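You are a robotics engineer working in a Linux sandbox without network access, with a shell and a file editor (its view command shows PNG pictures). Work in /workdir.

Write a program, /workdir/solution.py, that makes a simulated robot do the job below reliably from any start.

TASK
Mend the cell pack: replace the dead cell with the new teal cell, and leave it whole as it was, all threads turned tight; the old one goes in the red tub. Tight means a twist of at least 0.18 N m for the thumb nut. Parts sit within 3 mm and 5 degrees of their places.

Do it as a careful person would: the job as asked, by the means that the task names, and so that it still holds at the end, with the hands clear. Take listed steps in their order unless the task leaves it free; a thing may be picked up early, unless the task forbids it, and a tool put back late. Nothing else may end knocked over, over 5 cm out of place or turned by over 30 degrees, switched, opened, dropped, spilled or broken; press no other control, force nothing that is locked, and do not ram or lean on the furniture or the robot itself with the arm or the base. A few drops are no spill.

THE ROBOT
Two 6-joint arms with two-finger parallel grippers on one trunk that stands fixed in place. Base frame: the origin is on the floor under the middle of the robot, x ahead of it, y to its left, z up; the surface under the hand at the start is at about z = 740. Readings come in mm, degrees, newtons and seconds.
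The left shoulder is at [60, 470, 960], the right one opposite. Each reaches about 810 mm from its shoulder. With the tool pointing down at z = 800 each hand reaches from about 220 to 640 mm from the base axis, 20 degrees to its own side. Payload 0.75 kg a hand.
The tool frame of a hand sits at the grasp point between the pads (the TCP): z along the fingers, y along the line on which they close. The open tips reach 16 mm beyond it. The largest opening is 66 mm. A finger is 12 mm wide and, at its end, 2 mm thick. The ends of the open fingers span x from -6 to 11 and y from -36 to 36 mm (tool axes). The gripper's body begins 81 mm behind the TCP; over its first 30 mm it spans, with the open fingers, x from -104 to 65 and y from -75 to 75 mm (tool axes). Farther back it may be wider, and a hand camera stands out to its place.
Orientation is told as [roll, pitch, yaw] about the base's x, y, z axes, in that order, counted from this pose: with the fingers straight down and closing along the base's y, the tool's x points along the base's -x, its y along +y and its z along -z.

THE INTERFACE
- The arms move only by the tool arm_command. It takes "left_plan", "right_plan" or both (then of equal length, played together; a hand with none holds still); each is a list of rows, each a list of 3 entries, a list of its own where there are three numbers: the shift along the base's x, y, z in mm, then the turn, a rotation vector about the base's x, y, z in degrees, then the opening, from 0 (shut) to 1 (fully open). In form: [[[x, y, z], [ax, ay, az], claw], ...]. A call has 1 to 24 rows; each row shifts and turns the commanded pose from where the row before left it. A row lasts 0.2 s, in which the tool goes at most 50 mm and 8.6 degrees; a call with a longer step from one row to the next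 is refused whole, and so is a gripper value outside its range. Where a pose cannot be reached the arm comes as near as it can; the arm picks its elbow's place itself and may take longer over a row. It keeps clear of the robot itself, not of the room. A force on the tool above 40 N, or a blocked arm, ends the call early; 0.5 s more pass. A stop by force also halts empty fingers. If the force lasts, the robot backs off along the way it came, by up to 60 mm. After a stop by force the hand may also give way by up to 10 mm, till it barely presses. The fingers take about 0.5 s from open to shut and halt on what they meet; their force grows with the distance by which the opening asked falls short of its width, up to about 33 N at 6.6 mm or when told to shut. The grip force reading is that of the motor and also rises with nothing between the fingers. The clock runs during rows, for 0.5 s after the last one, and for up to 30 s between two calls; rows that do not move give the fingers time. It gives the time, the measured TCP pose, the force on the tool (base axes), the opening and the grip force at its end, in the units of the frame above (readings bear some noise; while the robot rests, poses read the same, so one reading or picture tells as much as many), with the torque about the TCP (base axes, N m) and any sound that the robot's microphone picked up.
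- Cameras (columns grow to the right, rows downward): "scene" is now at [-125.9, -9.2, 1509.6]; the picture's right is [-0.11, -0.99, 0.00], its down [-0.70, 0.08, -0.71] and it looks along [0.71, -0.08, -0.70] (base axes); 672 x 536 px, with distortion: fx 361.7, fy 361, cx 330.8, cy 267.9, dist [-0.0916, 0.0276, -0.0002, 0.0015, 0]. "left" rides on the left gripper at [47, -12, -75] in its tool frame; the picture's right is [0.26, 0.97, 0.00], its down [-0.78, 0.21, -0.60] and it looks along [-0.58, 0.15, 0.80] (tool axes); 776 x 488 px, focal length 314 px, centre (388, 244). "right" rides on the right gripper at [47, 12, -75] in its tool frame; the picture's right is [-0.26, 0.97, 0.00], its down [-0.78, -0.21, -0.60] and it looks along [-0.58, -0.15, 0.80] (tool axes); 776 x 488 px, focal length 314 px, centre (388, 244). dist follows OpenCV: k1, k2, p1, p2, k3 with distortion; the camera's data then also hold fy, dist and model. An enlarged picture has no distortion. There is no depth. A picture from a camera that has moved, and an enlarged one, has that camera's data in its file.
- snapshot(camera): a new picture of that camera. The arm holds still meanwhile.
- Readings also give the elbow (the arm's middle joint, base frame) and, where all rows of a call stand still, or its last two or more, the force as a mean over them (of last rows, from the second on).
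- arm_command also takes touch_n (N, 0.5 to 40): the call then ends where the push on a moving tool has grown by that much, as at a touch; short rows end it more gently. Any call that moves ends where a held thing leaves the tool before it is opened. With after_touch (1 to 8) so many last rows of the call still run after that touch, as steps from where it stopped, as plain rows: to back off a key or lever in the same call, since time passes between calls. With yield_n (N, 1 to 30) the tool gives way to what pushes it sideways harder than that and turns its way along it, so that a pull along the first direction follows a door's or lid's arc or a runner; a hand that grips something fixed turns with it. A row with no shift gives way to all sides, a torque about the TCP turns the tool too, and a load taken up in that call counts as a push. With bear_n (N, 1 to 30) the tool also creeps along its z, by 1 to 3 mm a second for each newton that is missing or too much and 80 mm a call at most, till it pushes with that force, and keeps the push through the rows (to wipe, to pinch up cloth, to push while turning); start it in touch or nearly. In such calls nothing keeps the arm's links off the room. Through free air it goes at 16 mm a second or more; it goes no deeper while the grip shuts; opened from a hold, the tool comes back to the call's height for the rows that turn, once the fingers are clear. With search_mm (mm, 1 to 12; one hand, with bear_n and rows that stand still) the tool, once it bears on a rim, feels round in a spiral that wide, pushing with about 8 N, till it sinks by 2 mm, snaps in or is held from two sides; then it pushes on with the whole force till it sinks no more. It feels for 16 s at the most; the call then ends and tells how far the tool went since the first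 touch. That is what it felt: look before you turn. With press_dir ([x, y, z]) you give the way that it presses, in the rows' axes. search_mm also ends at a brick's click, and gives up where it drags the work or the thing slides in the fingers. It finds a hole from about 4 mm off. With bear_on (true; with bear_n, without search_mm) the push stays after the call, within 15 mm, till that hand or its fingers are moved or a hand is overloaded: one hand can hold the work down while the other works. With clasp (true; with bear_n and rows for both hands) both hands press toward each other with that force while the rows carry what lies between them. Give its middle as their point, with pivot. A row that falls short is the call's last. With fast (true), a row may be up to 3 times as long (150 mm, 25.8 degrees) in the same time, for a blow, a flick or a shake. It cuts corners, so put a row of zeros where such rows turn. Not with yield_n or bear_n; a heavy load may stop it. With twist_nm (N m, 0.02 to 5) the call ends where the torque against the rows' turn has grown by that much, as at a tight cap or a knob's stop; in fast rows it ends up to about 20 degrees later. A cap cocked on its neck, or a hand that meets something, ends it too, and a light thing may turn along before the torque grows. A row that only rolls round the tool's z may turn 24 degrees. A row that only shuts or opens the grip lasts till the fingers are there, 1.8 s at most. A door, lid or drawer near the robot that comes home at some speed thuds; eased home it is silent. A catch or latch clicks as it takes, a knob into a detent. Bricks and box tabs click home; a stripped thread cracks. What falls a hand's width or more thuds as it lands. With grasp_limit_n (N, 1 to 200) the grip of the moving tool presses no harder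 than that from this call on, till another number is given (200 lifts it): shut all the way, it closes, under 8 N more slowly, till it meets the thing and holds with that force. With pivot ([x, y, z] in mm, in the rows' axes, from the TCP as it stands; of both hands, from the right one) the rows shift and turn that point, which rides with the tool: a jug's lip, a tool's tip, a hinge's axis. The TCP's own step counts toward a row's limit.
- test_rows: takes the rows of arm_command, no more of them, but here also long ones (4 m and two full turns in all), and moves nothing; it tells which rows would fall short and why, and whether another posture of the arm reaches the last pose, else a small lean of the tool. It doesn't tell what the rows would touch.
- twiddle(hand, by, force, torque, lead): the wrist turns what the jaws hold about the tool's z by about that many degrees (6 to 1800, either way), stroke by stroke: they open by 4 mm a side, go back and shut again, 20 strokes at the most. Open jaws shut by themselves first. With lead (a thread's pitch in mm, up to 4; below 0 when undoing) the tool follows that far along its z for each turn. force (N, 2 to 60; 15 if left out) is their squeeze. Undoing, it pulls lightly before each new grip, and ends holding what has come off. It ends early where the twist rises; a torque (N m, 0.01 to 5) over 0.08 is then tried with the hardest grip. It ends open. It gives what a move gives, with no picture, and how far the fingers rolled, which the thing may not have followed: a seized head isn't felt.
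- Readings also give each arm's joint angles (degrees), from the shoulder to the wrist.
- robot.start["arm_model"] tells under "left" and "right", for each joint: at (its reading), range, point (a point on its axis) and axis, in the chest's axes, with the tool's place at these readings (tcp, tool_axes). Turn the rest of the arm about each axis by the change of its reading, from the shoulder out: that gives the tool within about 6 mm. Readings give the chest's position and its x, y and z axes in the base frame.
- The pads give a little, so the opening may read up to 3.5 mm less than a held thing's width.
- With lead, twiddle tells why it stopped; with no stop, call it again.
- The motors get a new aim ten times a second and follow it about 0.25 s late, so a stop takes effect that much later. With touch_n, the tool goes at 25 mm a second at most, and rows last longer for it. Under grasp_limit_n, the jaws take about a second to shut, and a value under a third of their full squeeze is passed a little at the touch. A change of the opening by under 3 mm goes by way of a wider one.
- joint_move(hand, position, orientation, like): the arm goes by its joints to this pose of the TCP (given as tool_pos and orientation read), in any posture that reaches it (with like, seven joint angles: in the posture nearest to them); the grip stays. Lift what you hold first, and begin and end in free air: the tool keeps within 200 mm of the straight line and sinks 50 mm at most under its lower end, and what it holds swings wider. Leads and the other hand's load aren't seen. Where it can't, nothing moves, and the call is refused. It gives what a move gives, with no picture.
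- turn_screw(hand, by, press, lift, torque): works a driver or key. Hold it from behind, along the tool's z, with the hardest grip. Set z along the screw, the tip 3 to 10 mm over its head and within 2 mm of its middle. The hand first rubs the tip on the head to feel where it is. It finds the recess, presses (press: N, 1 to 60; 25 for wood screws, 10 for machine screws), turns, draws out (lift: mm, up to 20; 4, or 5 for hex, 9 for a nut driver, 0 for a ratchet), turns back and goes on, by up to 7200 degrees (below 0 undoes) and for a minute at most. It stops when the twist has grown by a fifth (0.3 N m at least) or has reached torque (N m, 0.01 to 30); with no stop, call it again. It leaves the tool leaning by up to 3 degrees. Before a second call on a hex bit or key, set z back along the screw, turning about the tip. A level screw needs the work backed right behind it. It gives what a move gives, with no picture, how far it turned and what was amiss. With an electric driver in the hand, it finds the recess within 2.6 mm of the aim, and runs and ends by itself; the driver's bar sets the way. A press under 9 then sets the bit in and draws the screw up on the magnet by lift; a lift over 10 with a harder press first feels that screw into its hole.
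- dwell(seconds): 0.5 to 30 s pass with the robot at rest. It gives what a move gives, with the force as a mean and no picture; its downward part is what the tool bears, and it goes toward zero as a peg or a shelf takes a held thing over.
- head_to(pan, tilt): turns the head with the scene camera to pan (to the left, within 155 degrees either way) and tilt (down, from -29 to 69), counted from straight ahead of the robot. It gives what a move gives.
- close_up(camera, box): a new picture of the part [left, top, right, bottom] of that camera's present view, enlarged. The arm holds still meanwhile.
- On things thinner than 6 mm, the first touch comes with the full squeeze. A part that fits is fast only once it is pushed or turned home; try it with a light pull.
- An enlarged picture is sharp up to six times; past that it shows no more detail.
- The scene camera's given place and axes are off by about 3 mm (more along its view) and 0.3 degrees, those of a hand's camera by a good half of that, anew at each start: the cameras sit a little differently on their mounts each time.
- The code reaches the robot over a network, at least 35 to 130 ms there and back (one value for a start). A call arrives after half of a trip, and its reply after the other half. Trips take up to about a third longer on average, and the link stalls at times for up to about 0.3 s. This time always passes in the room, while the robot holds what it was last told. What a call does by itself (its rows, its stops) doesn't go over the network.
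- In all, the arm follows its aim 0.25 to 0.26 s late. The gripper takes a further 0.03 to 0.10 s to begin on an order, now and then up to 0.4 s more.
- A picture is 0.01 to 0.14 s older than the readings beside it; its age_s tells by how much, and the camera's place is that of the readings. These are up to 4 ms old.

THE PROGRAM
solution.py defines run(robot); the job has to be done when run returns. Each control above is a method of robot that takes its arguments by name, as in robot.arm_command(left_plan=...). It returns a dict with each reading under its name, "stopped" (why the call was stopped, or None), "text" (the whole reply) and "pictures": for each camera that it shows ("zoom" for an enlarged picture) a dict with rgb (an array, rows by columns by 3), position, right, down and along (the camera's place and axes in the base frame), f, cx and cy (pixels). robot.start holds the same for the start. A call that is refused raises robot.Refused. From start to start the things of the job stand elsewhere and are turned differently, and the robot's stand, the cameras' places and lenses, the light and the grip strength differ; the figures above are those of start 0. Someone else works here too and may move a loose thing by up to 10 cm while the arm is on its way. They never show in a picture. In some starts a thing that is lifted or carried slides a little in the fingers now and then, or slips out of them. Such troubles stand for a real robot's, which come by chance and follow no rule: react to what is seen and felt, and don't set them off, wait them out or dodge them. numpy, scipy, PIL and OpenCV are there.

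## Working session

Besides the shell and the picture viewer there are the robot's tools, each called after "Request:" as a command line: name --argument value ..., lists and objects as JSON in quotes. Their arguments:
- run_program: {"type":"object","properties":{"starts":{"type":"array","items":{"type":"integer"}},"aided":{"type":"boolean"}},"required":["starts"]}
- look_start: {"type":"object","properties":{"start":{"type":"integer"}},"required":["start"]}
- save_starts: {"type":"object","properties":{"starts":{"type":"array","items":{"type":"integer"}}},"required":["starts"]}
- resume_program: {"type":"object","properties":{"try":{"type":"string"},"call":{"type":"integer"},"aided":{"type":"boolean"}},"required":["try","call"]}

Start 0 reads:
t: 0.0
left_tool_pos: [307.9, 174.3, 1082.9]
left_orientation: [0.4, 0.4, -0.1]
left_contact_force: [-0.8, 0.0, 0.8]
left_moment: [-0.01, -0.03, -0.03]
left_opening: 66.2
left_grip_force: 0.1
left_joint angles: [50.0, 5.8, 0.0, 78.5, 0.1, 96.3, 49.8]
left_elbow: [118.8, 403.7, 1254.4]
right_tool_pos: [285.4, -52.0, 1068.7]
right_orientation: [-0.6, 0.3, 0.1]
right_contact_force: [-0.6, 0.9, 1.3]
right_moment: [-0.04, 0.05, 0.03]
right_opening: 65.8
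right_grip_force: 0.0
right_joint angles: [61.6, 25.8, 0.0, 51.9, 0.0, 103.0, 61.6]
right_elbow: [149.0, -306.6, 1203.4]
chest position: [-0.1, 0.0, 960.0]
chest axes: [[1.0, 0.0, 0.0], [0.0, 1.0, 0.0], [0.0, 0.0, 1.0]]
head pan, tilt: [-6.4, 44.6]
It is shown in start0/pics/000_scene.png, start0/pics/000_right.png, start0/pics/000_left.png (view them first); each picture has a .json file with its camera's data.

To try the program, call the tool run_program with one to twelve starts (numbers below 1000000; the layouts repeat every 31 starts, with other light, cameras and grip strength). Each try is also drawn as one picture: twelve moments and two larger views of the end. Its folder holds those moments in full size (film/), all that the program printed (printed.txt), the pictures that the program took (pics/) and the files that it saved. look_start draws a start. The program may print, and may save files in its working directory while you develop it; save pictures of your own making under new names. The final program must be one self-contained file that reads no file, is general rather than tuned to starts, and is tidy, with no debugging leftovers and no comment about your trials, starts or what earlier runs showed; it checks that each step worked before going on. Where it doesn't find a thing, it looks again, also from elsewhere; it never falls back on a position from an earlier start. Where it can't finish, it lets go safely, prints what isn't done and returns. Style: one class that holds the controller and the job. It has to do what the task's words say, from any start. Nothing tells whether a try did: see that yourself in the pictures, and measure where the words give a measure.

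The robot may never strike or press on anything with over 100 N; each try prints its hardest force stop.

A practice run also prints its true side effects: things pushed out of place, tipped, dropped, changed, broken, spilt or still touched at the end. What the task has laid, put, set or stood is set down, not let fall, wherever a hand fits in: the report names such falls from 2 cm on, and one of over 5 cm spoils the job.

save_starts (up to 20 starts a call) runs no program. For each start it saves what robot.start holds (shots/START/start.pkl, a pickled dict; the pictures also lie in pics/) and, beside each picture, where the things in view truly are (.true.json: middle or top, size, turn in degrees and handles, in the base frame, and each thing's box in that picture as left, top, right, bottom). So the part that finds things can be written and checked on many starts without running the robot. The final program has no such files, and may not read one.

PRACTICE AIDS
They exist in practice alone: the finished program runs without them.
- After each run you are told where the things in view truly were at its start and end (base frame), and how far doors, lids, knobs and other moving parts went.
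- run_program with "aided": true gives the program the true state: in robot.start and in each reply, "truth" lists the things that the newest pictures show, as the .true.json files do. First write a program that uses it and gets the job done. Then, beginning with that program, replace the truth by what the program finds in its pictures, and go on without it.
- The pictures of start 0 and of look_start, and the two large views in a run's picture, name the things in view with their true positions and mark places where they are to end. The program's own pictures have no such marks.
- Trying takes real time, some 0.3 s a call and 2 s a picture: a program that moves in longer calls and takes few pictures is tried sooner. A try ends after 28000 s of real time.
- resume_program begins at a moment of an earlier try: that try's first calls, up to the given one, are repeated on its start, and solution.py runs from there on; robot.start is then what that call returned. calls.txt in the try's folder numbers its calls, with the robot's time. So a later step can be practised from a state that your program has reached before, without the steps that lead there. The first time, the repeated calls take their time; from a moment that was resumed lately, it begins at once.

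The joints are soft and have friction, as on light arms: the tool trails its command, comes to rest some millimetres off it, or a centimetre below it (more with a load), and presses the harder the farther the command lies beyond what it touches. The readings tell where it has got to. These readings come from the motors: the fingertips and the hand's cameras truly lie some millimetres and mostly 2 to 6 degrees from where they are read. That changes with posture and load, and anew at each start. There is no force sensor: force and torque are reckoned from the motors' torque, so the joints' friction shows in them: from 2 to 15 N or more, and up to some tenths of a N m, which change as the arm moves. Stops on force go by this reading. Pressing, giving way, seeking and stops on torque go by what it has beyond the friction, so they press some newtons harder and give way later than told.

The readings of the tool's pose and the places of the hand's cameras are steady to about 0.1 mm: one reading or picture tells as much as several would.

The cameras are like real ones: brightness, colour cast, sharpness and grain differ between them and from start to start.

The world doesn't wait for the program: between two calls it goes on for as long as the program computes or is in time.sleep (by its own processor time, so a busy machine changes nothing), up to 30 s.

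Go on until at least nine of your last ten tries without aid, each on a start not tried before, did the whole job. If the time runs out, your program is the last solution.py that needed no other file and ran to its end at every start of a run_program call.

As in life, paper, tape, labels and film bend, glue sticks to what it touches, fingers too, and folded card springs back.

```bash
cd /workdir && ls -laR . | head -50 && cat start0/pics/*.json
```

```text
.:
total 16
drwxr-xr-x  4 agent agent 4096 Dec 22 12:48 .
drwxr-xr-x 22 root  root  4096 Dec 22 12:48 ..
drwxr-xr-x  2 agent agent 4096 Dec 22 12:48 pics
drwxr-xr-x  3 agent agent 4096 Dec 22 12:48 start0

./pics:
total 8
drwxr-xr-x 2 agent agent 4096 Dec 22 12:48 .
drwxr-xr-x 4 agent agent 4096 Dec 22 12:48 ..

./start0:
total 12
drwxr-xr-x 3 agent agent 4096 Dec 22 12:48 .
drwxr-xr-x 4 agent agent 4096 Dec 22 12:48 ..
drwxr-xr-x 2 agent agent 4096 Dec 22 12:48 pics

./start0/pics:
total 1364
drwxr-xr-x 2 agent agent   4096 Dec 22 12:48 .
drwxr-xr-x 3 agent agent   4096 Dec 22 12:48 ..
-rw-r--r-- 1 agent agent    194 Jan  1  1970 000_left.json
-rw-r--r-- 1 agent agent 462920 Jan  1  1970 000_left.png
-rw-r--r-- 1 agent agent    194 Jan  1  1970 000_right.json
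-rw-r--r-- 1 agent agent 464909 Jan  1  1970 000_right.png
-rw-r--r-- 1 agent agent    275 Jan  1  1970 000_scene.json
-rw-r--r-- 1 agent agent 439553 Jan  1  1970 000_scene.png
{"position": [262.3, 161.2, 1159.2], "right": [-0.2542, 0.9671, 0.0096], "down": [0.7809, 0.1994, 0.592], "along": [0.5706, 0.158, -0.8059], "f": 313.6, "cx": 388.0, "cy": 244.0, "age_s": 0.042}{"position": [238.1, -37.8, 1145.0], "right": [0.2547, 0.967, -0.01], "down": [0.7798, -0.1992, 0.5935], "along": [0.5719, -0.159, -0.8047], "f": 313.6, "cx": 388.0, "cy": 244.0, "age_s": 0.043}{"position": [-125.9, -9.2, 1509.6], "right": [-0.1118, -0.9937, 0.0], "down": [-0.6978, 0.0785, -0.712], "along": [0.7075, -0.0796, -0.7022], "f": 361.7, "cx": 330.8, "cy": 267.9, "fy": 361.0, "dist": [-0.0916, 0.0276, -0.0002, 0.0015, 0], "model": "radial", "age_s": 0.037}
```

View /workdir/start0/pics/000_scene.png

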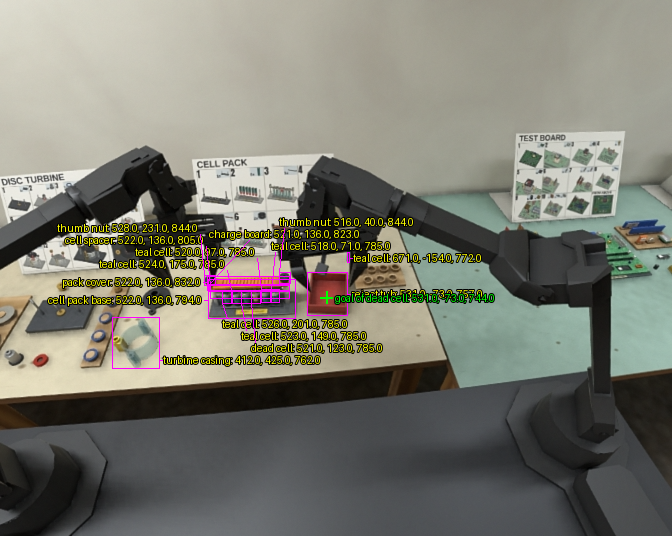

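View /workdir/start0/pics/000_right.png

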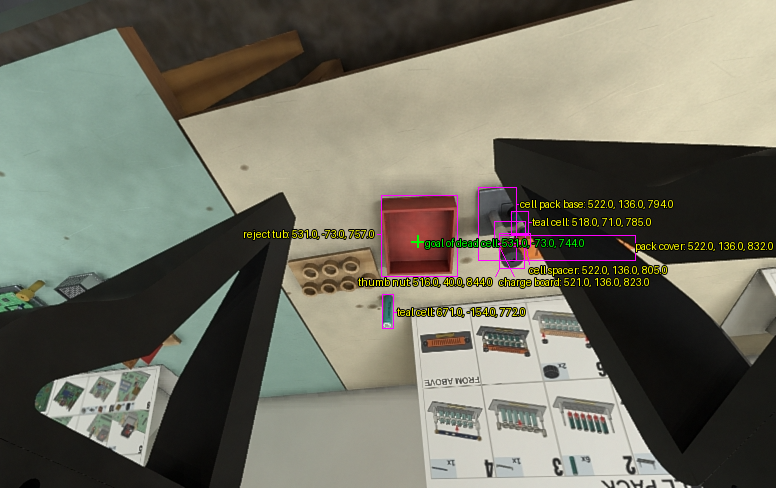

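View /workdir/start0/pics/000_left.png

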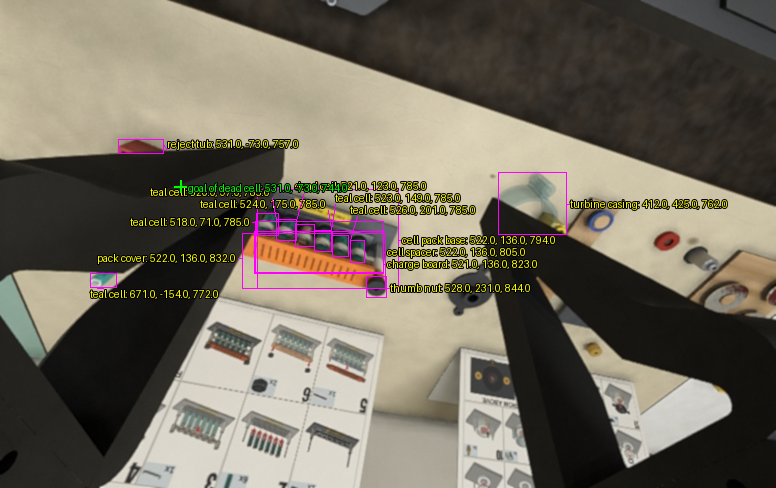

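Request:
save_starts --starts '[0,1,2,3,4,5,6,7,8,9,10,11,12,13,14,15,16,17,18,19]'

```text
shots/0: start.pkl, pics/000_scene.true.json, pics/000_right.true.json, pics/000_left.true.json
shots/1: start.pkl, pics/000_scene.true.json, pics/000_right.true.json, pics/000_left.true.json
shots/2: start.pkl, pics/000_scene.true.json, pics/000_right.true.json, pics/000_left.true.json
shots/3: start.pkl, pics/000_scene.true.json, pics/000_right.true.json, pics/000_left.true.json
shots/4: start.pkl, pics/000_scene.true.json, pics/000_right.true.json, pics/000_left.true.json
shots/5: start.pkl, pics/000_scene.true.json, pics/000_right.true.json, pics/000_left.true.json
shots/6: start.pkl, pics/000_scene.true.json, pics/000_right.true.json, pics/000_left.true.json
shots/7: start.pkl, pics/000_scene.true.json, pics/000_right.true.json, pics/000_left.true.json
shots/8: start.pkl, pics/000_scene.true.json, pics/000_right.true.json, pics/000_left.true.json
shots/9: start.pkl, pics/000_scene.true.json, pics/000_right.true.json, pics/000_left.true.json
shots/10: start.pkl, pics/000_scene.true.json, pics/000_right.true.json, pics/000_left.true.json
shots/11: start.pkl, pics/000_scene.true.json, pics/000_right.true.json, pics/000_left.true.json
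shots/12: start.pkl, pics/000_scene.true.json, pics/000_right.true.json, pics/000_left.true.json
shots/13: start.pkl, pics/000_scene.true.json, pics/000_right.true.json, pics/000_left.true.json
shots/14: start.pkl, pics/000_scene.true.json, pics/000_right.true.json, pics/000_left.true.json
shots/15: start.pkl, pics/000_scene.true.json, pics/000_right.true.json, pics/000_left.true.json
shots/16: start.pkl, pics/000_scene.true.json, pics/000_right.true.json, pics/000_left.true.json
shots/17: start.pkl, pics/000_scene.true.json, pics/000_right.true.json, pics/000_left.true.json
shots/18: start.pkl, pics/000_scene.true.json, pics/000_right.true.json, pics/000_left.true.json
shots/19: start.pkl, pics/000_scene.true.json, pics/000_right.true.json, pics/000_left.true.json
```

```bash
cd /workdir && nproc && free -g && python3 -V && python3 -c "import cv2,scipy,numpy;print(cv2.__version__,scipy.__version__,numpy.__version__)"; pip list 2>/dev/null | head -50
```

```text
2
               total        used        free      shared  buff/cache   available
Mem:               3           0           3           0           0           3
Swap:              0           0           0
Python 3.13.15
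4.12.0 1.16.1 2.3.5
```

```bash
cd /workdir && ls shots/0 shots/0/pics && cat shots/0/pics/000_scene.true.json && python3 -c "
import pickle
s=pickle.load(open('shots/0/start.pkl','rb'))
for k,v in s.items():
    if k=='pictures': print(k,{a:list(b.keys()) for a,b in v.items()})
    else: print(k,repr(v))
"
```

```text
shots/0:
pics
start.pkl

shots/0/pics:
000_left.json
000_left.png
000_left.true.json
000_right.json
000_right.png
000_right.true.json
000_scene.json
000_scene.png
000_scene.true.json
{"time_s": 0.0, "things": [{"name": "cell pack base", "centre": [522.0, 136.0, 794.0], "size": [232.0, 80.0, 108.0], "yaw": -93.0, "tilt": 0, "foot_top_z": [740.0, 848.0], "box": [208, 279, 295, 318]}, {"name": "teal cell", "centre": [526.0, 201.0, 785.0], "size": [18.0, 18.0, 65.0], "yaw": -93.0, "tilt": 0, "foot_top_z": [753.0, 818.0], "box": [222, 290, 232, 303]}, {"name": "teal cell", "centre": [524.0, 175.0, 785.0], "size": [18.0, 18.0, 65.0], "yaw": -93.0, "tilt": 0, "foot_top_z": [753.0, 818.0], "box": [231, 290, 241, 303]}, {"name": "teal cell", "centre": [523.0, 149.0, 785.0], "size": [18.0, 18.0, 65.0], "yaw": -93.0, "tilt": 0, "foot_top_z": [753.0, 818.0], "box": [241, 290, 251, 303]}, {"name": "teal cell", "centre": [671.0, -154.0, 772.0], "size": [18.0, 18.0, 65.0], "yaw": 57.0, "tilt": 0, "foot_top_z": [740.0, 805.0], "box": [347, 252, 349, 262]}, {"name": "teal cell", "centre": [520.0, 97.0, 785.0], "size": [18.0, 18.0, 65.0], "yaw": -93.0, "tilt": 0, "foot_top_z": [753.0, 818.0], "box": [261, 289, 270, 302]}, {"name": "teal cell", "centre": [518.0, 71.0, 785.0], "size": [18.0, 18.0, 65.0], "yaw": -93.0, "tilt": 0, "foot_top_z": [753.0, 818.0], "box": [271, 289, 279, 302]}, {"name": "cell spacer", "centre": [522.0, 136.0, 805.0], "size": [208.0, 25.0, 26.0], "yaw":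 -93.0, "tilt": 0, "foot_top_z": [792.0, 818.0], "box": [210, 285, 289, 298]}, {"name": "charge board", "centre": [521.0, 136.0, 823.0], "size": [208.0, 29.0, 10.0], "yaw": -93.0, "tilt": 0, "foot_top_z": [818.0, 828.0], "box": [209, 284, 289, 291]}, {"name": "pack cover", "centre": [522.0, 136.0, 832.0], "size": [214.0, 34.0, 9.0], "yaw": -93.0, "tilt": 0, "foot_top_z": [828.0, 837.0], "box": [207, 276, 289, 290]}, {"name": "thumb nut", "centre": [528.0, 231.0, 844.0], "size": [25.0, 25.0, 15.0], "yaw": -93.0, "tilt": 0, "foot_top_z": [837.0, 852.0], "box": [204, 275, 215, 285]}, {"name": "thumb nut", "centre": [516.0, 40.0, 844.0], "size": [25.0, 25.0, 15.0], "yaw": -93.0, "tilt": 0, "foot_top_z": [837.0, 852.0], "box": [279, 272, 290, 283]}, {"name": "dead cell", "centre": [521.0, 123.0, 785.0], "size": [18.0, 18.0, 65.0], "yaw": -93.0, "tilt": 0, "foot_top_z": [753.0, 818.0], "box": [251, 290, 260, 303]}, {"name": "red tub", "top": [531.0, -73.0, 744.0], "size": [114.0, 94.0], "yaw": -9.0}, {"name": "reject tub", "centre": [531.0, -73.0, 757.0], "size": [124.0, 104.0, 34.0], "yaw": -9.0, "tilt": 0, "foot_top_z": [740.0, 774.0], "box": [307, 272, 347, 315]}, {"name": "turbine casing", "centre": [412.0, 425.0, 762.0], "size": [122.0, 99.0, 45.0], "yaw": 180.0, "tilt": 0, "foot_top_z": [740.0, 785.0], "box": [112, 317, 159, 368]}]}stopped None
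text 't: 0.0\nleft_tool_pos: [307.9, 174.3, 1082.9]\nleft_orientation: [0.4, 0.4, -0.1]\nleft_contact_force: [-0.8, 0.0, 0.8]\nleft_moment: [-0.01, -0.03, -0.03]\nleft_opening: 66.2\nleft_grip_force: 0.1\nleft_joint angles: [50.0, 5.8, 0.0, 78.5, 0.1, 96.3, 49.8]\nleft_elbow: [118.8, 403.7, 1254.4]\nright_tool_pos: [285.4, -52.0, 1068.7]\nright_orientation: [-0.6, 0.3, 0.1]\nright_contact_force: [-0.6, 0.9, 1.3]\nright_moment: [-0.04, 0.05, 0.03]\nright_opening: 65.8\nright_grip_force: 0.0\nright_joint angles: [61.6, 25.8, 0.0, 51.9, 0.0, 103.0, 61.6]\nright_elbow: [149.0, -306.6, 1203.4]\nchest position: [-0.1, 0.0, 960.0]\nchest axes: [[1.0, 0.0, 0.0], [0.0, 1.0, 0.0], [0.0, 0.0, 1.0]]\nhead pan, tilt: [-6.4, 44.6]'
t 0.0
left_tool_pos [307.9, 174.3, 1082.9]
left_orientation [0.4, 0.4, -0.1]
left_contact_force [-0.8, 0.0, 0.8]
left_moment [-0.01, -0.03, -0.03]
left_opening 66.2
left_grip_force 0.1
left_joint angles [50.0, 5.8, 0.0, 78.5, 0.1, 96.3, 49.8]
left_elbow [118.8, 403.7, 1254.4]
right_tool_pos [285.4, -52.0, 1068.7]
right_orientation [-0.6, 0.3, 0.1]
right_contact_force [-0.6, 0.9, 1.3]
right_moment [-0.04, 0.05, 0.03]
right_opening 65.8
right_grip_force 0.0
right_joint angles [61.6, 25.8, 0.0, 51.9, 0.0, 103.0, 61.6]
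right_elbow [149.0, -306.6, 1203.4]
chest position [-0.1, 0.0, 960.0]
chest axes [[1.0, 0.0, 0.0], [0.0, 1.0, 0.0], [0.0, 0.0, 1.0]]
head pan, tilt [-6.4, 44.6]
pictures {'scene': ['position', 'right', 'down', 'along', 'f', 'cx', 'cy', 'fy', 'dist', 'model', 'age_s', 'rgb'], 'right': ['position', 'right', 'down', 'along', 'f', 'cx', 'cy', 'age_s', 'rgb'], 'left': ['position', 'right', 'down', 'along', 'f', 'cx', 'cy', 'age_s', 'rgb']}
arm_model {'left': {'at': [49.97, 5.77, 0.0, 78.48, 0.1, 96.33, 49.82], 'range': [[-175.0, 175.0], [-104.0, 70.0], [0.0, 0.0], [2.0, 178.0], [-175.0, 175.0], [-105.0, 126.0], [-175.0, 175.0]], 'point': [[60.0, 470.0, -48.0], [60.0, 470.0, 0.0], [60.0, 470.0, 0.0], [117.5, 401.5, 292.5], [245.5, 249.2, 312.5], [309.5, 173.0, 322.5], [308.7, 173.7, 217.8]], 'axis': [[0.0, 0.0, -1.0], [0.7657, 0.6432, 0.0], [0.0, 0.0, 0.0], [0.7657, 0.6432, 0.0], [-0.64, 0.7618, -0.1001], [0.7658, 0.6431, -0.0017], [0.0079, -0.0067, 0.9999]], 'slides': [False, False, False, False, False, False, False], 'tcp': [308.0, 174.3, 122.8], 'tool_axes': [[-1.0, 0.0019, 0.0072], [0.002, 1.0, 0.0067], [-0.0071, 0.0067, -1.0]]}, 'right': {'at': [61.65, 25.78, 0.0, 51.87, 0.05, 103.0, 61.56], 'range': [[-175.0, 175.0], [-104.0, 70.0], [0.0, 0.0], [2.0, 178.0], [-175.0, 175.0], [-105.0, 126.0], [-175.0, 175.0]], 'point': [[60.0, -470.0, -48.1], [60.0, -470.0, 0.0], [60.0, -470.0, 0.0], [147.4, -308.0, 244.2], [240.2, -136.0, 287.0], [286.6, -50.1, 308.4], [285.9, -51.1, 203.7]], 'axis': [[0.0, 0.0, 1.0], [-0.88, 0.4749, 0.0], [0.0, 0.0, 0.0], [-0.88, 0.4749, 0.0], [0.4639, 0.8597, 0.2138], [-0.8801, 0.4747, 0.0008], [-0.0062, -0.0097, -0.9999]], 'slides': [False, False, False, False, False, False, False], 'tcp': [285.4, -52.0, 108.7], 'tool_axes': [[-1.0, -0.0009, 0.0054],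 [-0.001, 1.0, -0.0097], [-0.0054, -0.0097, -0.9999]]}}
```

Request:
save_starts --starts '[20,21,22,23,24,25,26,27,28,29,30]'

```text
shots/20: start.pkl, pics/000_scene.true.json, pics/000_right.true.json, pics/000_left.true.json
shots/21: start.pkl, pics/000_scene.true.json, pics/000_right.true.json, pics/000_left.true.json
shots/22: start.pkl, pics/000_scene.true.json, pics/000_right.true.json, pics/000_left.true.json
shots/23: start.pkl, pics/000_scene.true.json, pics/000_right.true.json, pics/000_left.true.json
shots/24: start.pkl, pics/000_scene.true.json, pics/000_right.true.json, pics/000_left.true.json
shots/25: start.pkl, pics/000_scene.true.json, pics/000_right.true.json, pics/000_left.true.json
shots/26: start.pkl, pics/000_scene.true.json, pics/000_right.true.json, pics/000_left.true.json
shots/27: start.pkl, pics/000_scene.true.json, pics/000_right.true.json, pics/000_left.true.json
shots/28: start.pkl, pics/000_scene.true.json, pics/000_right.true.json, pics/000_left.true.json
shots/29: start.pkl, pics/000_scene.true.json, pics/000_right.true.json, pics/000_left.true.json
shots/30: start.pkl, pics/000_scene.true.json, pics/000_right.true.json, pics/000_left.true.json
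```

```bash
cd /workdir && cat > summ.py <<'E'
import json,pickle,numpy as np
for s in range(31):
    th={}
    for c in ['scene','left','right']:
        for t in json.load(open(f'shots/{s}/pics/000_{c}.true.json'))['things']:
            th[(t['name'],tuple(t.get('centre',t.get('top'))))]=t
    st=pickle.load(open(f'shots/{s}/start.pkl','rb'))
    b=[t for t in th.values() if t['name']=='cell pack base'][0]
    c=np.array(b['centre']);yaw=np.radians(b['yaw']);u=np.array([np.cos(yaw),np.sin(yaw),0])
    out=f"{s}: base {b['centre']} {b['size']} yaw {b['yaw']} z0 {b['foot_top_z']}"
    n=0
    for t in th.values():
        if t['name']=='dead cell': out+=f" dead@{np.dot(np.array(t['centre'])-c,u):.0f}"
        elif t['name']=='teal cell':
            if t['foot_top_z'][0]<b['foot_top_z'][0]+8: out+=f" new {t['centre']} tilt {t['tilt']}"
            else: n+=1
        elif t['name']=='reject tub': out+=f" tub {t['centre']} {t['size']} {t['yaw']}"
    out+=f" n={n} others {sorted(set(t['name'] for t in th.values())-{'cell pack base','teal cell','dead cell','cell spacer','charge board','pack cover','thumb nut','red tub','reject tub'})}"
    print(out)
E
python3 summ.py
python3 -c "
from PIL import Image
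for k in range(3):
    W=Image.new('RGB',(672*3,536*3))
    for i in range(9):
        W.paste(Image.fromarray(__import__('pickle').load(open(f'shots/{k*9+i}/start.pkl','rb'))['pictures']['scene']['rgb']),(672*(i%3),536*(i//3)))
    W.save(f'/tmp/m{k}.png')
"
```

```text
0: base [522.0, 136.0, 794.0] [232.0, 80.0, 108.0] yaw -93.0 z0 [740.0, 848.0] new [671.0, -154.0, 772.0] tilt 0 dead@13 tub [531.0, -73.0, 757.0] [124.0, 104.0, 34.0] -9.0 n=5 others ['turbine casing']
1: base [591.0, 226.0, 794.0] [232.0, 80.0, 108.0] yaw -75.0 z0 [740.0, 848.0] new [515.0, -68.0, 772.0] tilt 0 dead@12 tub [432.0, -28.0, 757.0] [124.0, 104.0, 34.0] -90.0 n=5 others ['cell holder']
2: base [491.0, 88.0, 794.0] [232.0, 80.0, 108.0] yaw -110.0 z0 [740.0, 848.0] dead@14 tub [382.0, -128.0, 757.0] [124.0, 104.0, 34.0] -90.0 n=6 others ['cell holder']
3: base [499.0, 179.0, 794.0] [232.0, 80.0, 108.0] yaw -79.0 z0 [740.0, 848.0] new [596.0, 44.0, 772.0] tilt 0 dead@13 tub [382.0, -128.0, 757.0] [124.0, 104.0, 34.0] -90.0 n=5 others ['cell holder']
4: base [401.0, 121.0, 794.0] [232.0, 80.0, 108.0] yaw -56.0 z0 [740.0, 848.0] new [397.0, -44.0, 772.0] tilt 0 dead@13 tub [382.0, -228.0, 757.0] [124.0, 104.0, 34.0] -90.0 n=5 others ['cell holder']
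5: base [475.0, 215.0, 794.0] [232.0, 80.0, 108.0] yaw -106.0 z0 [740.0, 848.0] new [639.0, 115.0, 772.0] tilt 0 dead@12 tub [432.0, -28.0, 757.0] [124.0, 104.0, 34.0] -90.0 n=5 others ['cell holder']
6: base [427.0, 100.0, 794.0] [232.0, 80.0, 108.0] yaw -79.0 z0 [740.0, 848.0] new [572.0, -11.0, 772.0] tilt 0 dead@12 tub [382.0, -128.0, 757.0] [124.0, 104.0, 34.0] -90.0 n=5 others ['cell holder']
7: base [401.0, 105.0, 794.0] [232.0, 80.0, 108.0] yaw -102.0 z0 [740.0, 848.0] new [484.0, -93.0, 772.0] tilt 0 dead@12 tub [382.0, -228.0, 757.0] [124.0, 104.0, 34.0] -90.0 n=5 others ['turbine casing']
8: base [497.0, 155.0, 794.0] [232.0, 80.0, 108.0] yaw -76.0 z0 [740.0, 848.0] new [593.0, -54.0, 772.0] tilt 0 dead@12 tub [382.0, -78.0, 757.0] [124.0, 104.0, 34.0] -90.0 n=5 others ['cell holder']
9: base [496.0, 202.0, 794.0] [232.0, 80.0, 108.0] yaw -43.0 z0 [740.0, 848.0] new [529.0, 8.0, 772.0] tilt 0 dead@13 tub [382.0, -128.0, 757.0] [124.0, 104.0, 34.0] -90.0 n=5 others ['cell holder']
10: base [549.0, 216.0, 794.0] [232.0, 80.0, 108.0] yaw -122.0 z0 [740.0, 848.0] new [558.0, 29.0, 772.0] tilt 0 dead@13 tub [432.0, -128.0, 757.0] [124.0, 104.0, 34.0] -90.0 n=5 others ['cell holder']
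11: base [434.0, 95.0, 794.0] [232.0, 80.0, 108.0] yaw -131.0 z0 [740.0, 848.0] new [530.0, -115.0, 772.0] tilt 0 dead@13 tub [399.0, -161.0, 757.0] [124.0, 104.0, 34.0] -110.0 n=5 others ['turbine casing']
12: base [465.0, 239.0, 794.0] [232.0, 80.0, 108.0] yaw -99.0 z0 [740.0, 848.0] new [575.0, 134.0, 772.0] tilt 0 dead@13 tub [432.0, -78.0, 757.0] [124.0, 104.0, 34.0] -90.0 n=5 others ['cell holder']
13: base [526.0, 211.0, 794.0] [232.0, 80.0, 108.0] yaw -68.0 z0 [740.0, 848.0] new [580.0, 24.0, 772.0] tilt 0 dead@13 tub [447.0, -20.0, 757.0] [124.0, 104.0, 34.0] 59.0 n=5 others ['cell holder']
14: base [442.0, 135.0, 794.0] [232.0, 80.0, 108.0] yaw -95.0 z0 [740.0, 848.0] new [527.0, -71.0, 772.0] tilt 0 dead@13 tub [382.0, -178.0, 757.0] [124.0, 104.0, 34.0] -90.0 n=5 others ['turbine casing']
15: base [453.0, 52.0, 794.0] [232.0, 80.0, 108.0] yaw -89.0 z0 [740.0, 848.0] new [565.0, -54.0, 772.0] tilt 0 dead@13 tub [382.0, -228.0, 757.0] [124.0, 104.0, 34.0] -90.0 n=5 others ['turbine casing']
16: base [472.0, 326.0, 794.0] [232.0, 80.0, 108.0] yaw -145.0 z0 [740.0, 848.0] new [317.0, 151.0, 772.0] tilt 0 dead@13 tub [414.0, -71.0, 757.0] [124.0, 104.0, 34.0] -105.0 n=5 others ['turbine casing']
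17: base [455.0, 97.0, 794.0] [232.0, 80.0, 108.0] yaw -117.0 z0 [740.0, 848.0] new [622.0, 148.0, 772.0] tilt 0 dead@13 tub [382.0, -128.0, 757.0] [124.0, 104.0, 34.0] -90.0 n=5 others ['cell holder']
18: base [560.0, 164.0, 794.0] [232.0, 80.0, 108.0] yaw -124.0 z0 [740.0, 848.0] new [694.0, -73.0, 772.0] tilt 0 dead@14 tub [510.0, -36.0, 757.0] [124.0, 104.0, 34.0] 10.0 n=5 others []
19: base [465.0, 160.0, 794.0] [232.0, 80.0, 108.0] yaw -62.0 z0 [740.0, 848.0] new [668.0, 84.0, 772.0] tilt 0 dead@13 tub [432.0, -128.0, 757.0] [124.0, 104.0, 34.0] -90.0 n=5 others ['cell holder']
20: base [434.0, 171.0, 794.0] [232.0, 80.0, 108.0] yaw -37.0 z0 [740.0, 848.0] new [466.0, 26.0, 772.0] tilt 0 dead@13 tub [382.0, -78.0, 757.0] [124.0, 104.0, 34.0] -90.0 n=5 others ['cell holder']
21: base [377.0, 39.0, 794.0] [232.0, 80.0, 108.0] yaw -76.0 z0 [740.0, 848.0] new [548.0, -15.0, 772.0] tilt 0 dead@13 tub [382.0, -228.0, 757.0] [124.0, 104.0, 34.0] -90.0 n=5 others ['turbine casing']
22: base [535.0, 234.0, 794.0] [232.0, 80.0, 108.0] yaw -128.0 z0 [740.0, 848.0] dead@13 tub [482.0, -78.0, 757.0] [124.0, 104.0, 34.0] -90.0 n=6 others ['turbine casing']
23: base [549.0, 292.0, 794.0] [232.0, 80.0, 108.0] yaw -109.0 z0 [740.0, 848.0] new [428.0, 112.0, 772.0] tilt 0 dead@14 tub [406.0, -34.0, 757.0] [124.0, 104.0, 34.0] 62.0 n=5 others ['cell holder']
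24: base [557.0, 221.0, 794.0] [232.0, 80.0, 108.0] yaw -52.0 z0 [740.0, 848.0] new [516.0, -143.0, 772.0] tilt 0 dead@14 tub [432.0, -78.0, 757.0] [124.0, 104.0, 34.0] -90.0 n=5 others ['cell holder']
25: base [393.0, 129.0, 794.0] [232.0, 80.0, 108.0] yaw -122.0 z0 [740.0, 848.0] new [573.0, 160.0, 772.0] tilt 0 dead@13 tub [382.0, -128.0, 757.0] [124.0, 104.0, 34.0] -90.0 n=5 others ['cell holder']
26: base [432.0, 250.0, 794.0] [232.0, 80.0, 108.0] yaw -116.0 z0 [740.0, 848.0] new [584.0, 134.0, 772.0] tilt 0 dead@13 tub [382.0, -28.0, 757.0] [124.0, 104.0, 34.0] -90.0 n=5 others ['cell holder']
27: base [526.0, 135.0, 794.0] [232.0, 80.0, 108.0] yaw -70.0 z0 [740.0, 848.0] new [543.0, -62.0, 772.0] tilt 0 dead@13 tub [394.0, -130.0, 757.0] [124.0, 104.0, 34.0] 96.0 n=5 others ['cell holder']
28: base [399.0, 251.0, 794.0] [232.0, 80.0, 108.0] yaw -135.0 z0 [740.0, 848.0] new [568.0, 154.0, 772.0] tilt 0 dead@13 tub [382.0, -78.0, 757.0] [124.0, 104.0, 34.0] -90.0 n=5 others ['cell holder']
29: base [421.0, 50.0, 794.0] [232.0, 80.0, 108.0] yaw -57.0 z0 [740.0, 848.0] new [531.0, -105.0, 772.0] tilt 0 dead@13 tub [382.0, -228.0, 757.0] [124.0, 104.0, 34.0] -90.0 n=5 others ['cell holder']
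30: base [510.0, 278.0, 794.0] [232.0, 80.0, 108.0] yaw -150.0 z0 [740.0, 848.0] new [525.0, 146.0, 772.0] tilt 0 tub [382.0, -28.0, 757.0] [124.0, 104.0, 34.0] -90.0 n=3 others ['cell holder', 'spacer ring', 'turbine casing', 'turbine cover']
```

View /tmp/m0.png

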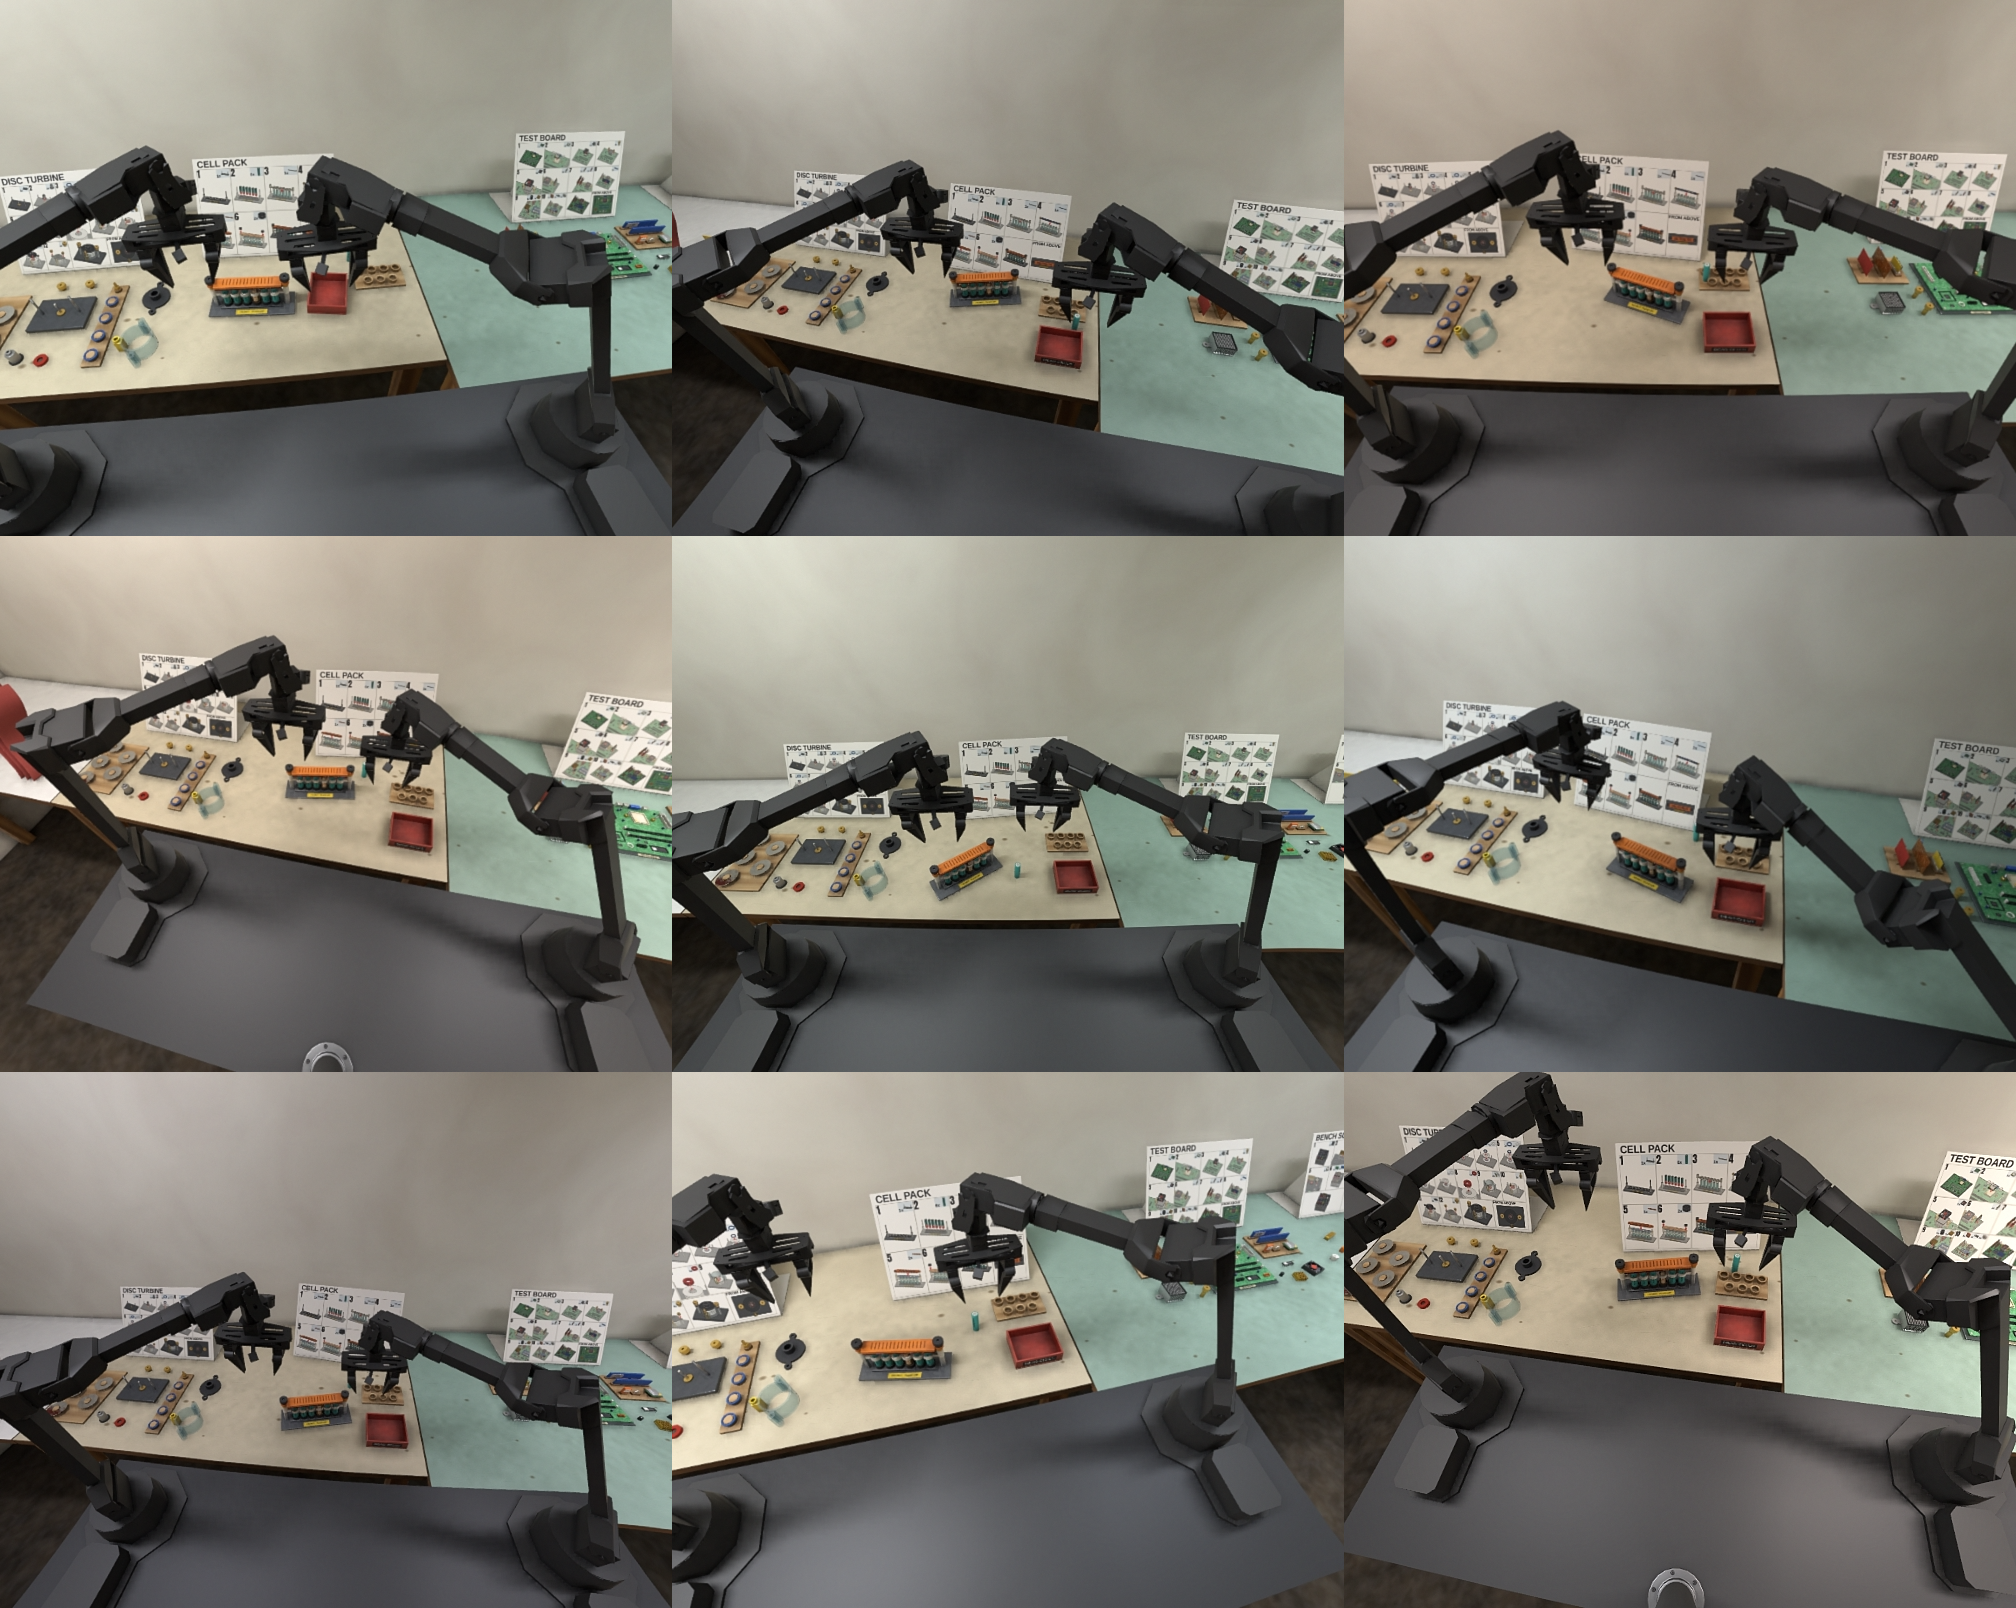

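```bash
cd /workdir && cat > solution.py <<'E'
import numpy as np
def run(robot):
    r=robot.arm_command(left_plan=[[[0,25,0],[0,0,0],1]]*8,right_plan=[[[0,-35,0],[0,0,0],1]]*8)
    print(r['text']); print(r.keys(), r['pictures'].keys())
    r=robot.snapshot(camera='scene'); print(r['text']); print(r.keys())
    r=robot.close_up(camera='scene',box=[185,150,340,270]); print(r['text']); print({k:(v if k!='rgb' else v.shape) for k,v in r['pictures']['zoom'].items()})
    r=robot.close_up(camera='scene',box=[190,165,270,215])
    r=robot.close_up(camera='scene',box=[260,165,340,215])
    r=robot.close_up(camera='scene',box=[190,210,270,260])
    r=robot.close_up(camera='scene',box=[260,210,340,260])
    r=robot.close_up(camera='scene',box=[195,250,307,340]); print({k:(v if k!='rgb' else v.shape) for k,v in r['pictures']['zoom'].items()})
    r=robot.close_up(camera='scene',box=[300,235,412,325])
E
```

```text
(no output)
```

Request:
run_program --starts '[0]' --aided true

```text
start 0: the program ran to its end; ended at 3 s after 9 calls; force stops 0; side effects: none; picture: runs/003_start0/film.png
truly, at the start (base frame, mm): cell pack base middle [522.0, 136.0, 794.0], turned -93.0 degrees; teal cell middle [526.0, 201.0, 785.0], turned -93.0 degrees; teal cell middle [524.0, 175.0, 785.0], turned -93.0 degrees; teal cell middle [523.0, 149.0, 785.0], turned -93.0 degrees; teal cell middle [671.0, -154.0, 772.0], turned 57.0 degrees; teal cell middle [520.0, 97.0, 785.0], turned -93.0 degrees; teal cell middle [518.0, 71.0, 785.0], turned -93.0 degrees; cell spacer middle [522.0, 136.0, 805.0], turned -93.0 degrees; charge board middle [521.0, 136.0, 823.0], turned -93.0 degrees; pack cover middle [522.0, 136.0, 832.0], turned -93.0 degrees; thumb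 nut middle [528.0, 231.0, 844.0], turned -93.0 degrees; thumb nut middle [516.0, 40.0, 844.0], turned -93.0 degrees; dead cell middle [521.0, 123.0, 785.0], turned -93.0 degrees; red tub top [531.0, -73.0, 744.0], turned -9.0 degrees; reject tub middle [531.0, -73.0, 757.0], turned -9.0 degrees; turbine casing middle [412.0, 425.0, 762.0], turned 180.0 degrees
truly, at the end (base frame, mm): cell pack base middle [522.0, 136.0, 794.0], turned -93.0 degrees; teal cell middle [526.0, 201.0, 785.0], turned -93.0 degrees; teal cell middle [524.0, 175.0, 785.0], turned -93.0 degrees; teal cell middle [523.0, 149.0, 785.0], turned -93.0 degrees; teal cell middle [671.0, -154.0, 772.0], turned 57.0 degrees; teal cell middle [520.0, 97.0, 785.0], turned -93.0 degrees; teal cell middle [518.0, 71.0, 785.0], turned -93.0 degrees; cell spacer middle [522.0, 136.0, 805.0], turned -93.0 degrees; charge board middle [521.0, 136.0, 823.0], turned -93.0 degrees; pack cover middle [522.0, 136.0, 832.0], turned -93.0 degrees; thumb nut middle [528.0, 231.0, 844.0], turned -93.0 degrees; thumb nut middle [516.0, 40.0, 844.0], turned -93.0 degrees; dead cell middle [521.0, 123.0, 785.0], turned -93.0 degrees; red tub top [531.0, -73.0, 744.0], turned -9.0 degrees; turbine casing middle [412.0, 425.0, 762.0], turned 180.0 degrees; spacer ring middle [387.0, 532.0, 760.0], turned -90.0 degrees
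t: 2.2
left_tool_pos: [310.5, 372.7, 1084.1]
left_orientation: [0.0, 0.6, -0.2]
left_contact_force: [9.3, -4.1, 4.0]
left_moment: [-0.02, -0.29, 0.08]
left_opening: 66.2
left_grip_force: 0.1
left_joint angles: [21.1, -16.6, 0.0, 102.9, 0.3, 94.3, 20.9]
left_elbow: [32.9, 479.3, 1266.1]
right_tool_pos: [288.8, -329.7, 1072.2]
right_orientation: [0.1, 0.7, 0.1]
right_contact_force: [8.3, 5.7, 2.5]
right_moment: [0.11, -0.35, -0.02]
right_opening: 65.8
right_grip_force: 0.0
right_joint angles: [31.2, -16.8, 0.0, 105.4, 0.4, 92.0, 31.0]
right_elbow: [35.5, -484.6, 1263.0]
left joints allow a turn about the tool's z of: [190.0, -150.0]
right joints allow a turn about the tool's z of: [140.0, -200.0]
chest position: [-0.1, 0.0, 960.0]
chest axes: [[1.0, 0.0, 0.0], [0.0, 1.0, 0.0], [0.0, 0.0, 1.0]]
head pan, tilt: [-6.4, 44.6]
dict_keys(['stopped', 'text', 't', 'left_tool_pos', 'left_orientation', 'left_contact_force', 'left_moment', 'left_opening', 'left_grip_force', 'left_joint angles', 'left_elbow', 'right_tool_pos', 'right_orientation', 'right_contact_force', 'right_moment', 'right_opening', 'right_grip_force', 'right_joint angles', 'right_elbow', "left joints allow a turn about the tool's z of", "right joints allow a turn about the tool's z of", 'chest position', 'chest axes', 'head pan, tilt', 'truth', 'pictures']) dict_keys([])
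taken
dict_keys(['stopped', 'text', 'taken', 'truth', 'pictures'])
4.23 times; it has an f, cx and cy of its own
{'position': array([-125.9,   -9.2, 1509.6]), 'right': array([-0.1118, -0.9937,  0.    ]), 'down': array([-0.6978,  0.0785, -0.712 ]), 'along': array([ 0.7075, -0.0796, -0.7022]), 'f': 1530.0, 'cx': 633.0, 'cy': 520.2, 'age_s': 0.037, 'rgb': (538, 672, 3)}
{'position': array([-125.9,   -9.2, 1509.6]), 'right': array([-0.1118, -0.9937,  0.    ]), 'down': array([-0.6978,  0.0785, -0.712 ]), 'along': array([ 0.7075, -0.0796, -0.7022]), 'f': 2121.5, 'cx': 811.6, 'cy': 106.3, 'age_s': 0.054, 'rgb': (538, 672, 3)}
```

```bash
cd /workdir && ls -R runs/003_start0 | head -60; cat runs/003_start0/calls.txt; python3 -c "
from PIL import Image
import glob
f=sorted(glob.glob('runs/003_start0/pics/*zoom.png'))
print(f)
W=Image.new('RGB',(672*2,538*2))
for i,x in enumerate(f[1:5]): W.paste(Image.open(x),(672*(i%2),538*(i//2)))
W.save('/tmp/a.png')
W=Image.new('RGB',(672*3,538))
for i,x in enumerate([f[0],f[5],f[6]]): W.paste(Image.open(x),(672*i,0))
W.save('/tmp/b.png')
"
```

```text
runs/003_start0:
calls.txt
film
film.png
pics
printed.txt
solution.py

runs/003_start0/film:
00_0s.png
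01_0s.png
02_0s.png
03_2s.png
04_2s.png
05_2s.png
06_2s.png
07_2s.png
08_2s.png
09_3s.png
10_3s.png
11_3s.png

runs/003_start0/pics:
000_left.json
000_left.png
000_right.json
000_right.png
000_scene.json
000_scene.png
002_scene.json
002_scene.png
003_zoom.json
003_zoom.png
004_zoom.json
004_zoom.png
005_zoom.json
005_zoom.png
006_zoom.json
006_zoom.png
007_zoom.json
007_zoom.png
008_zoom.json
008_zoom.png
009_zoom.json
009_zoom.png
1 2.2 s arm_command
2 2.3 s snapshot
3 2.3 s close_up
4 2.4 s close_up
5 2.5 s close_up
6 2.5 s close_up
7 2.6 s close_up
8 2.7 s close_up
9 2.7 s close_up
['runs/003_start0/pics/003_zoom.png', 'runs/003_start0/pics/004_zoom.png', 'runs/003_start0/pics/005_zoom.png', 'runs/003_start0/pics/006_zoom.png', 'runs/003_start0/pics/007_zoom.png', 'runs/003_start0/pics/008_zoom.png', 'runs/003_start0/pics/009_zoom.png']
```

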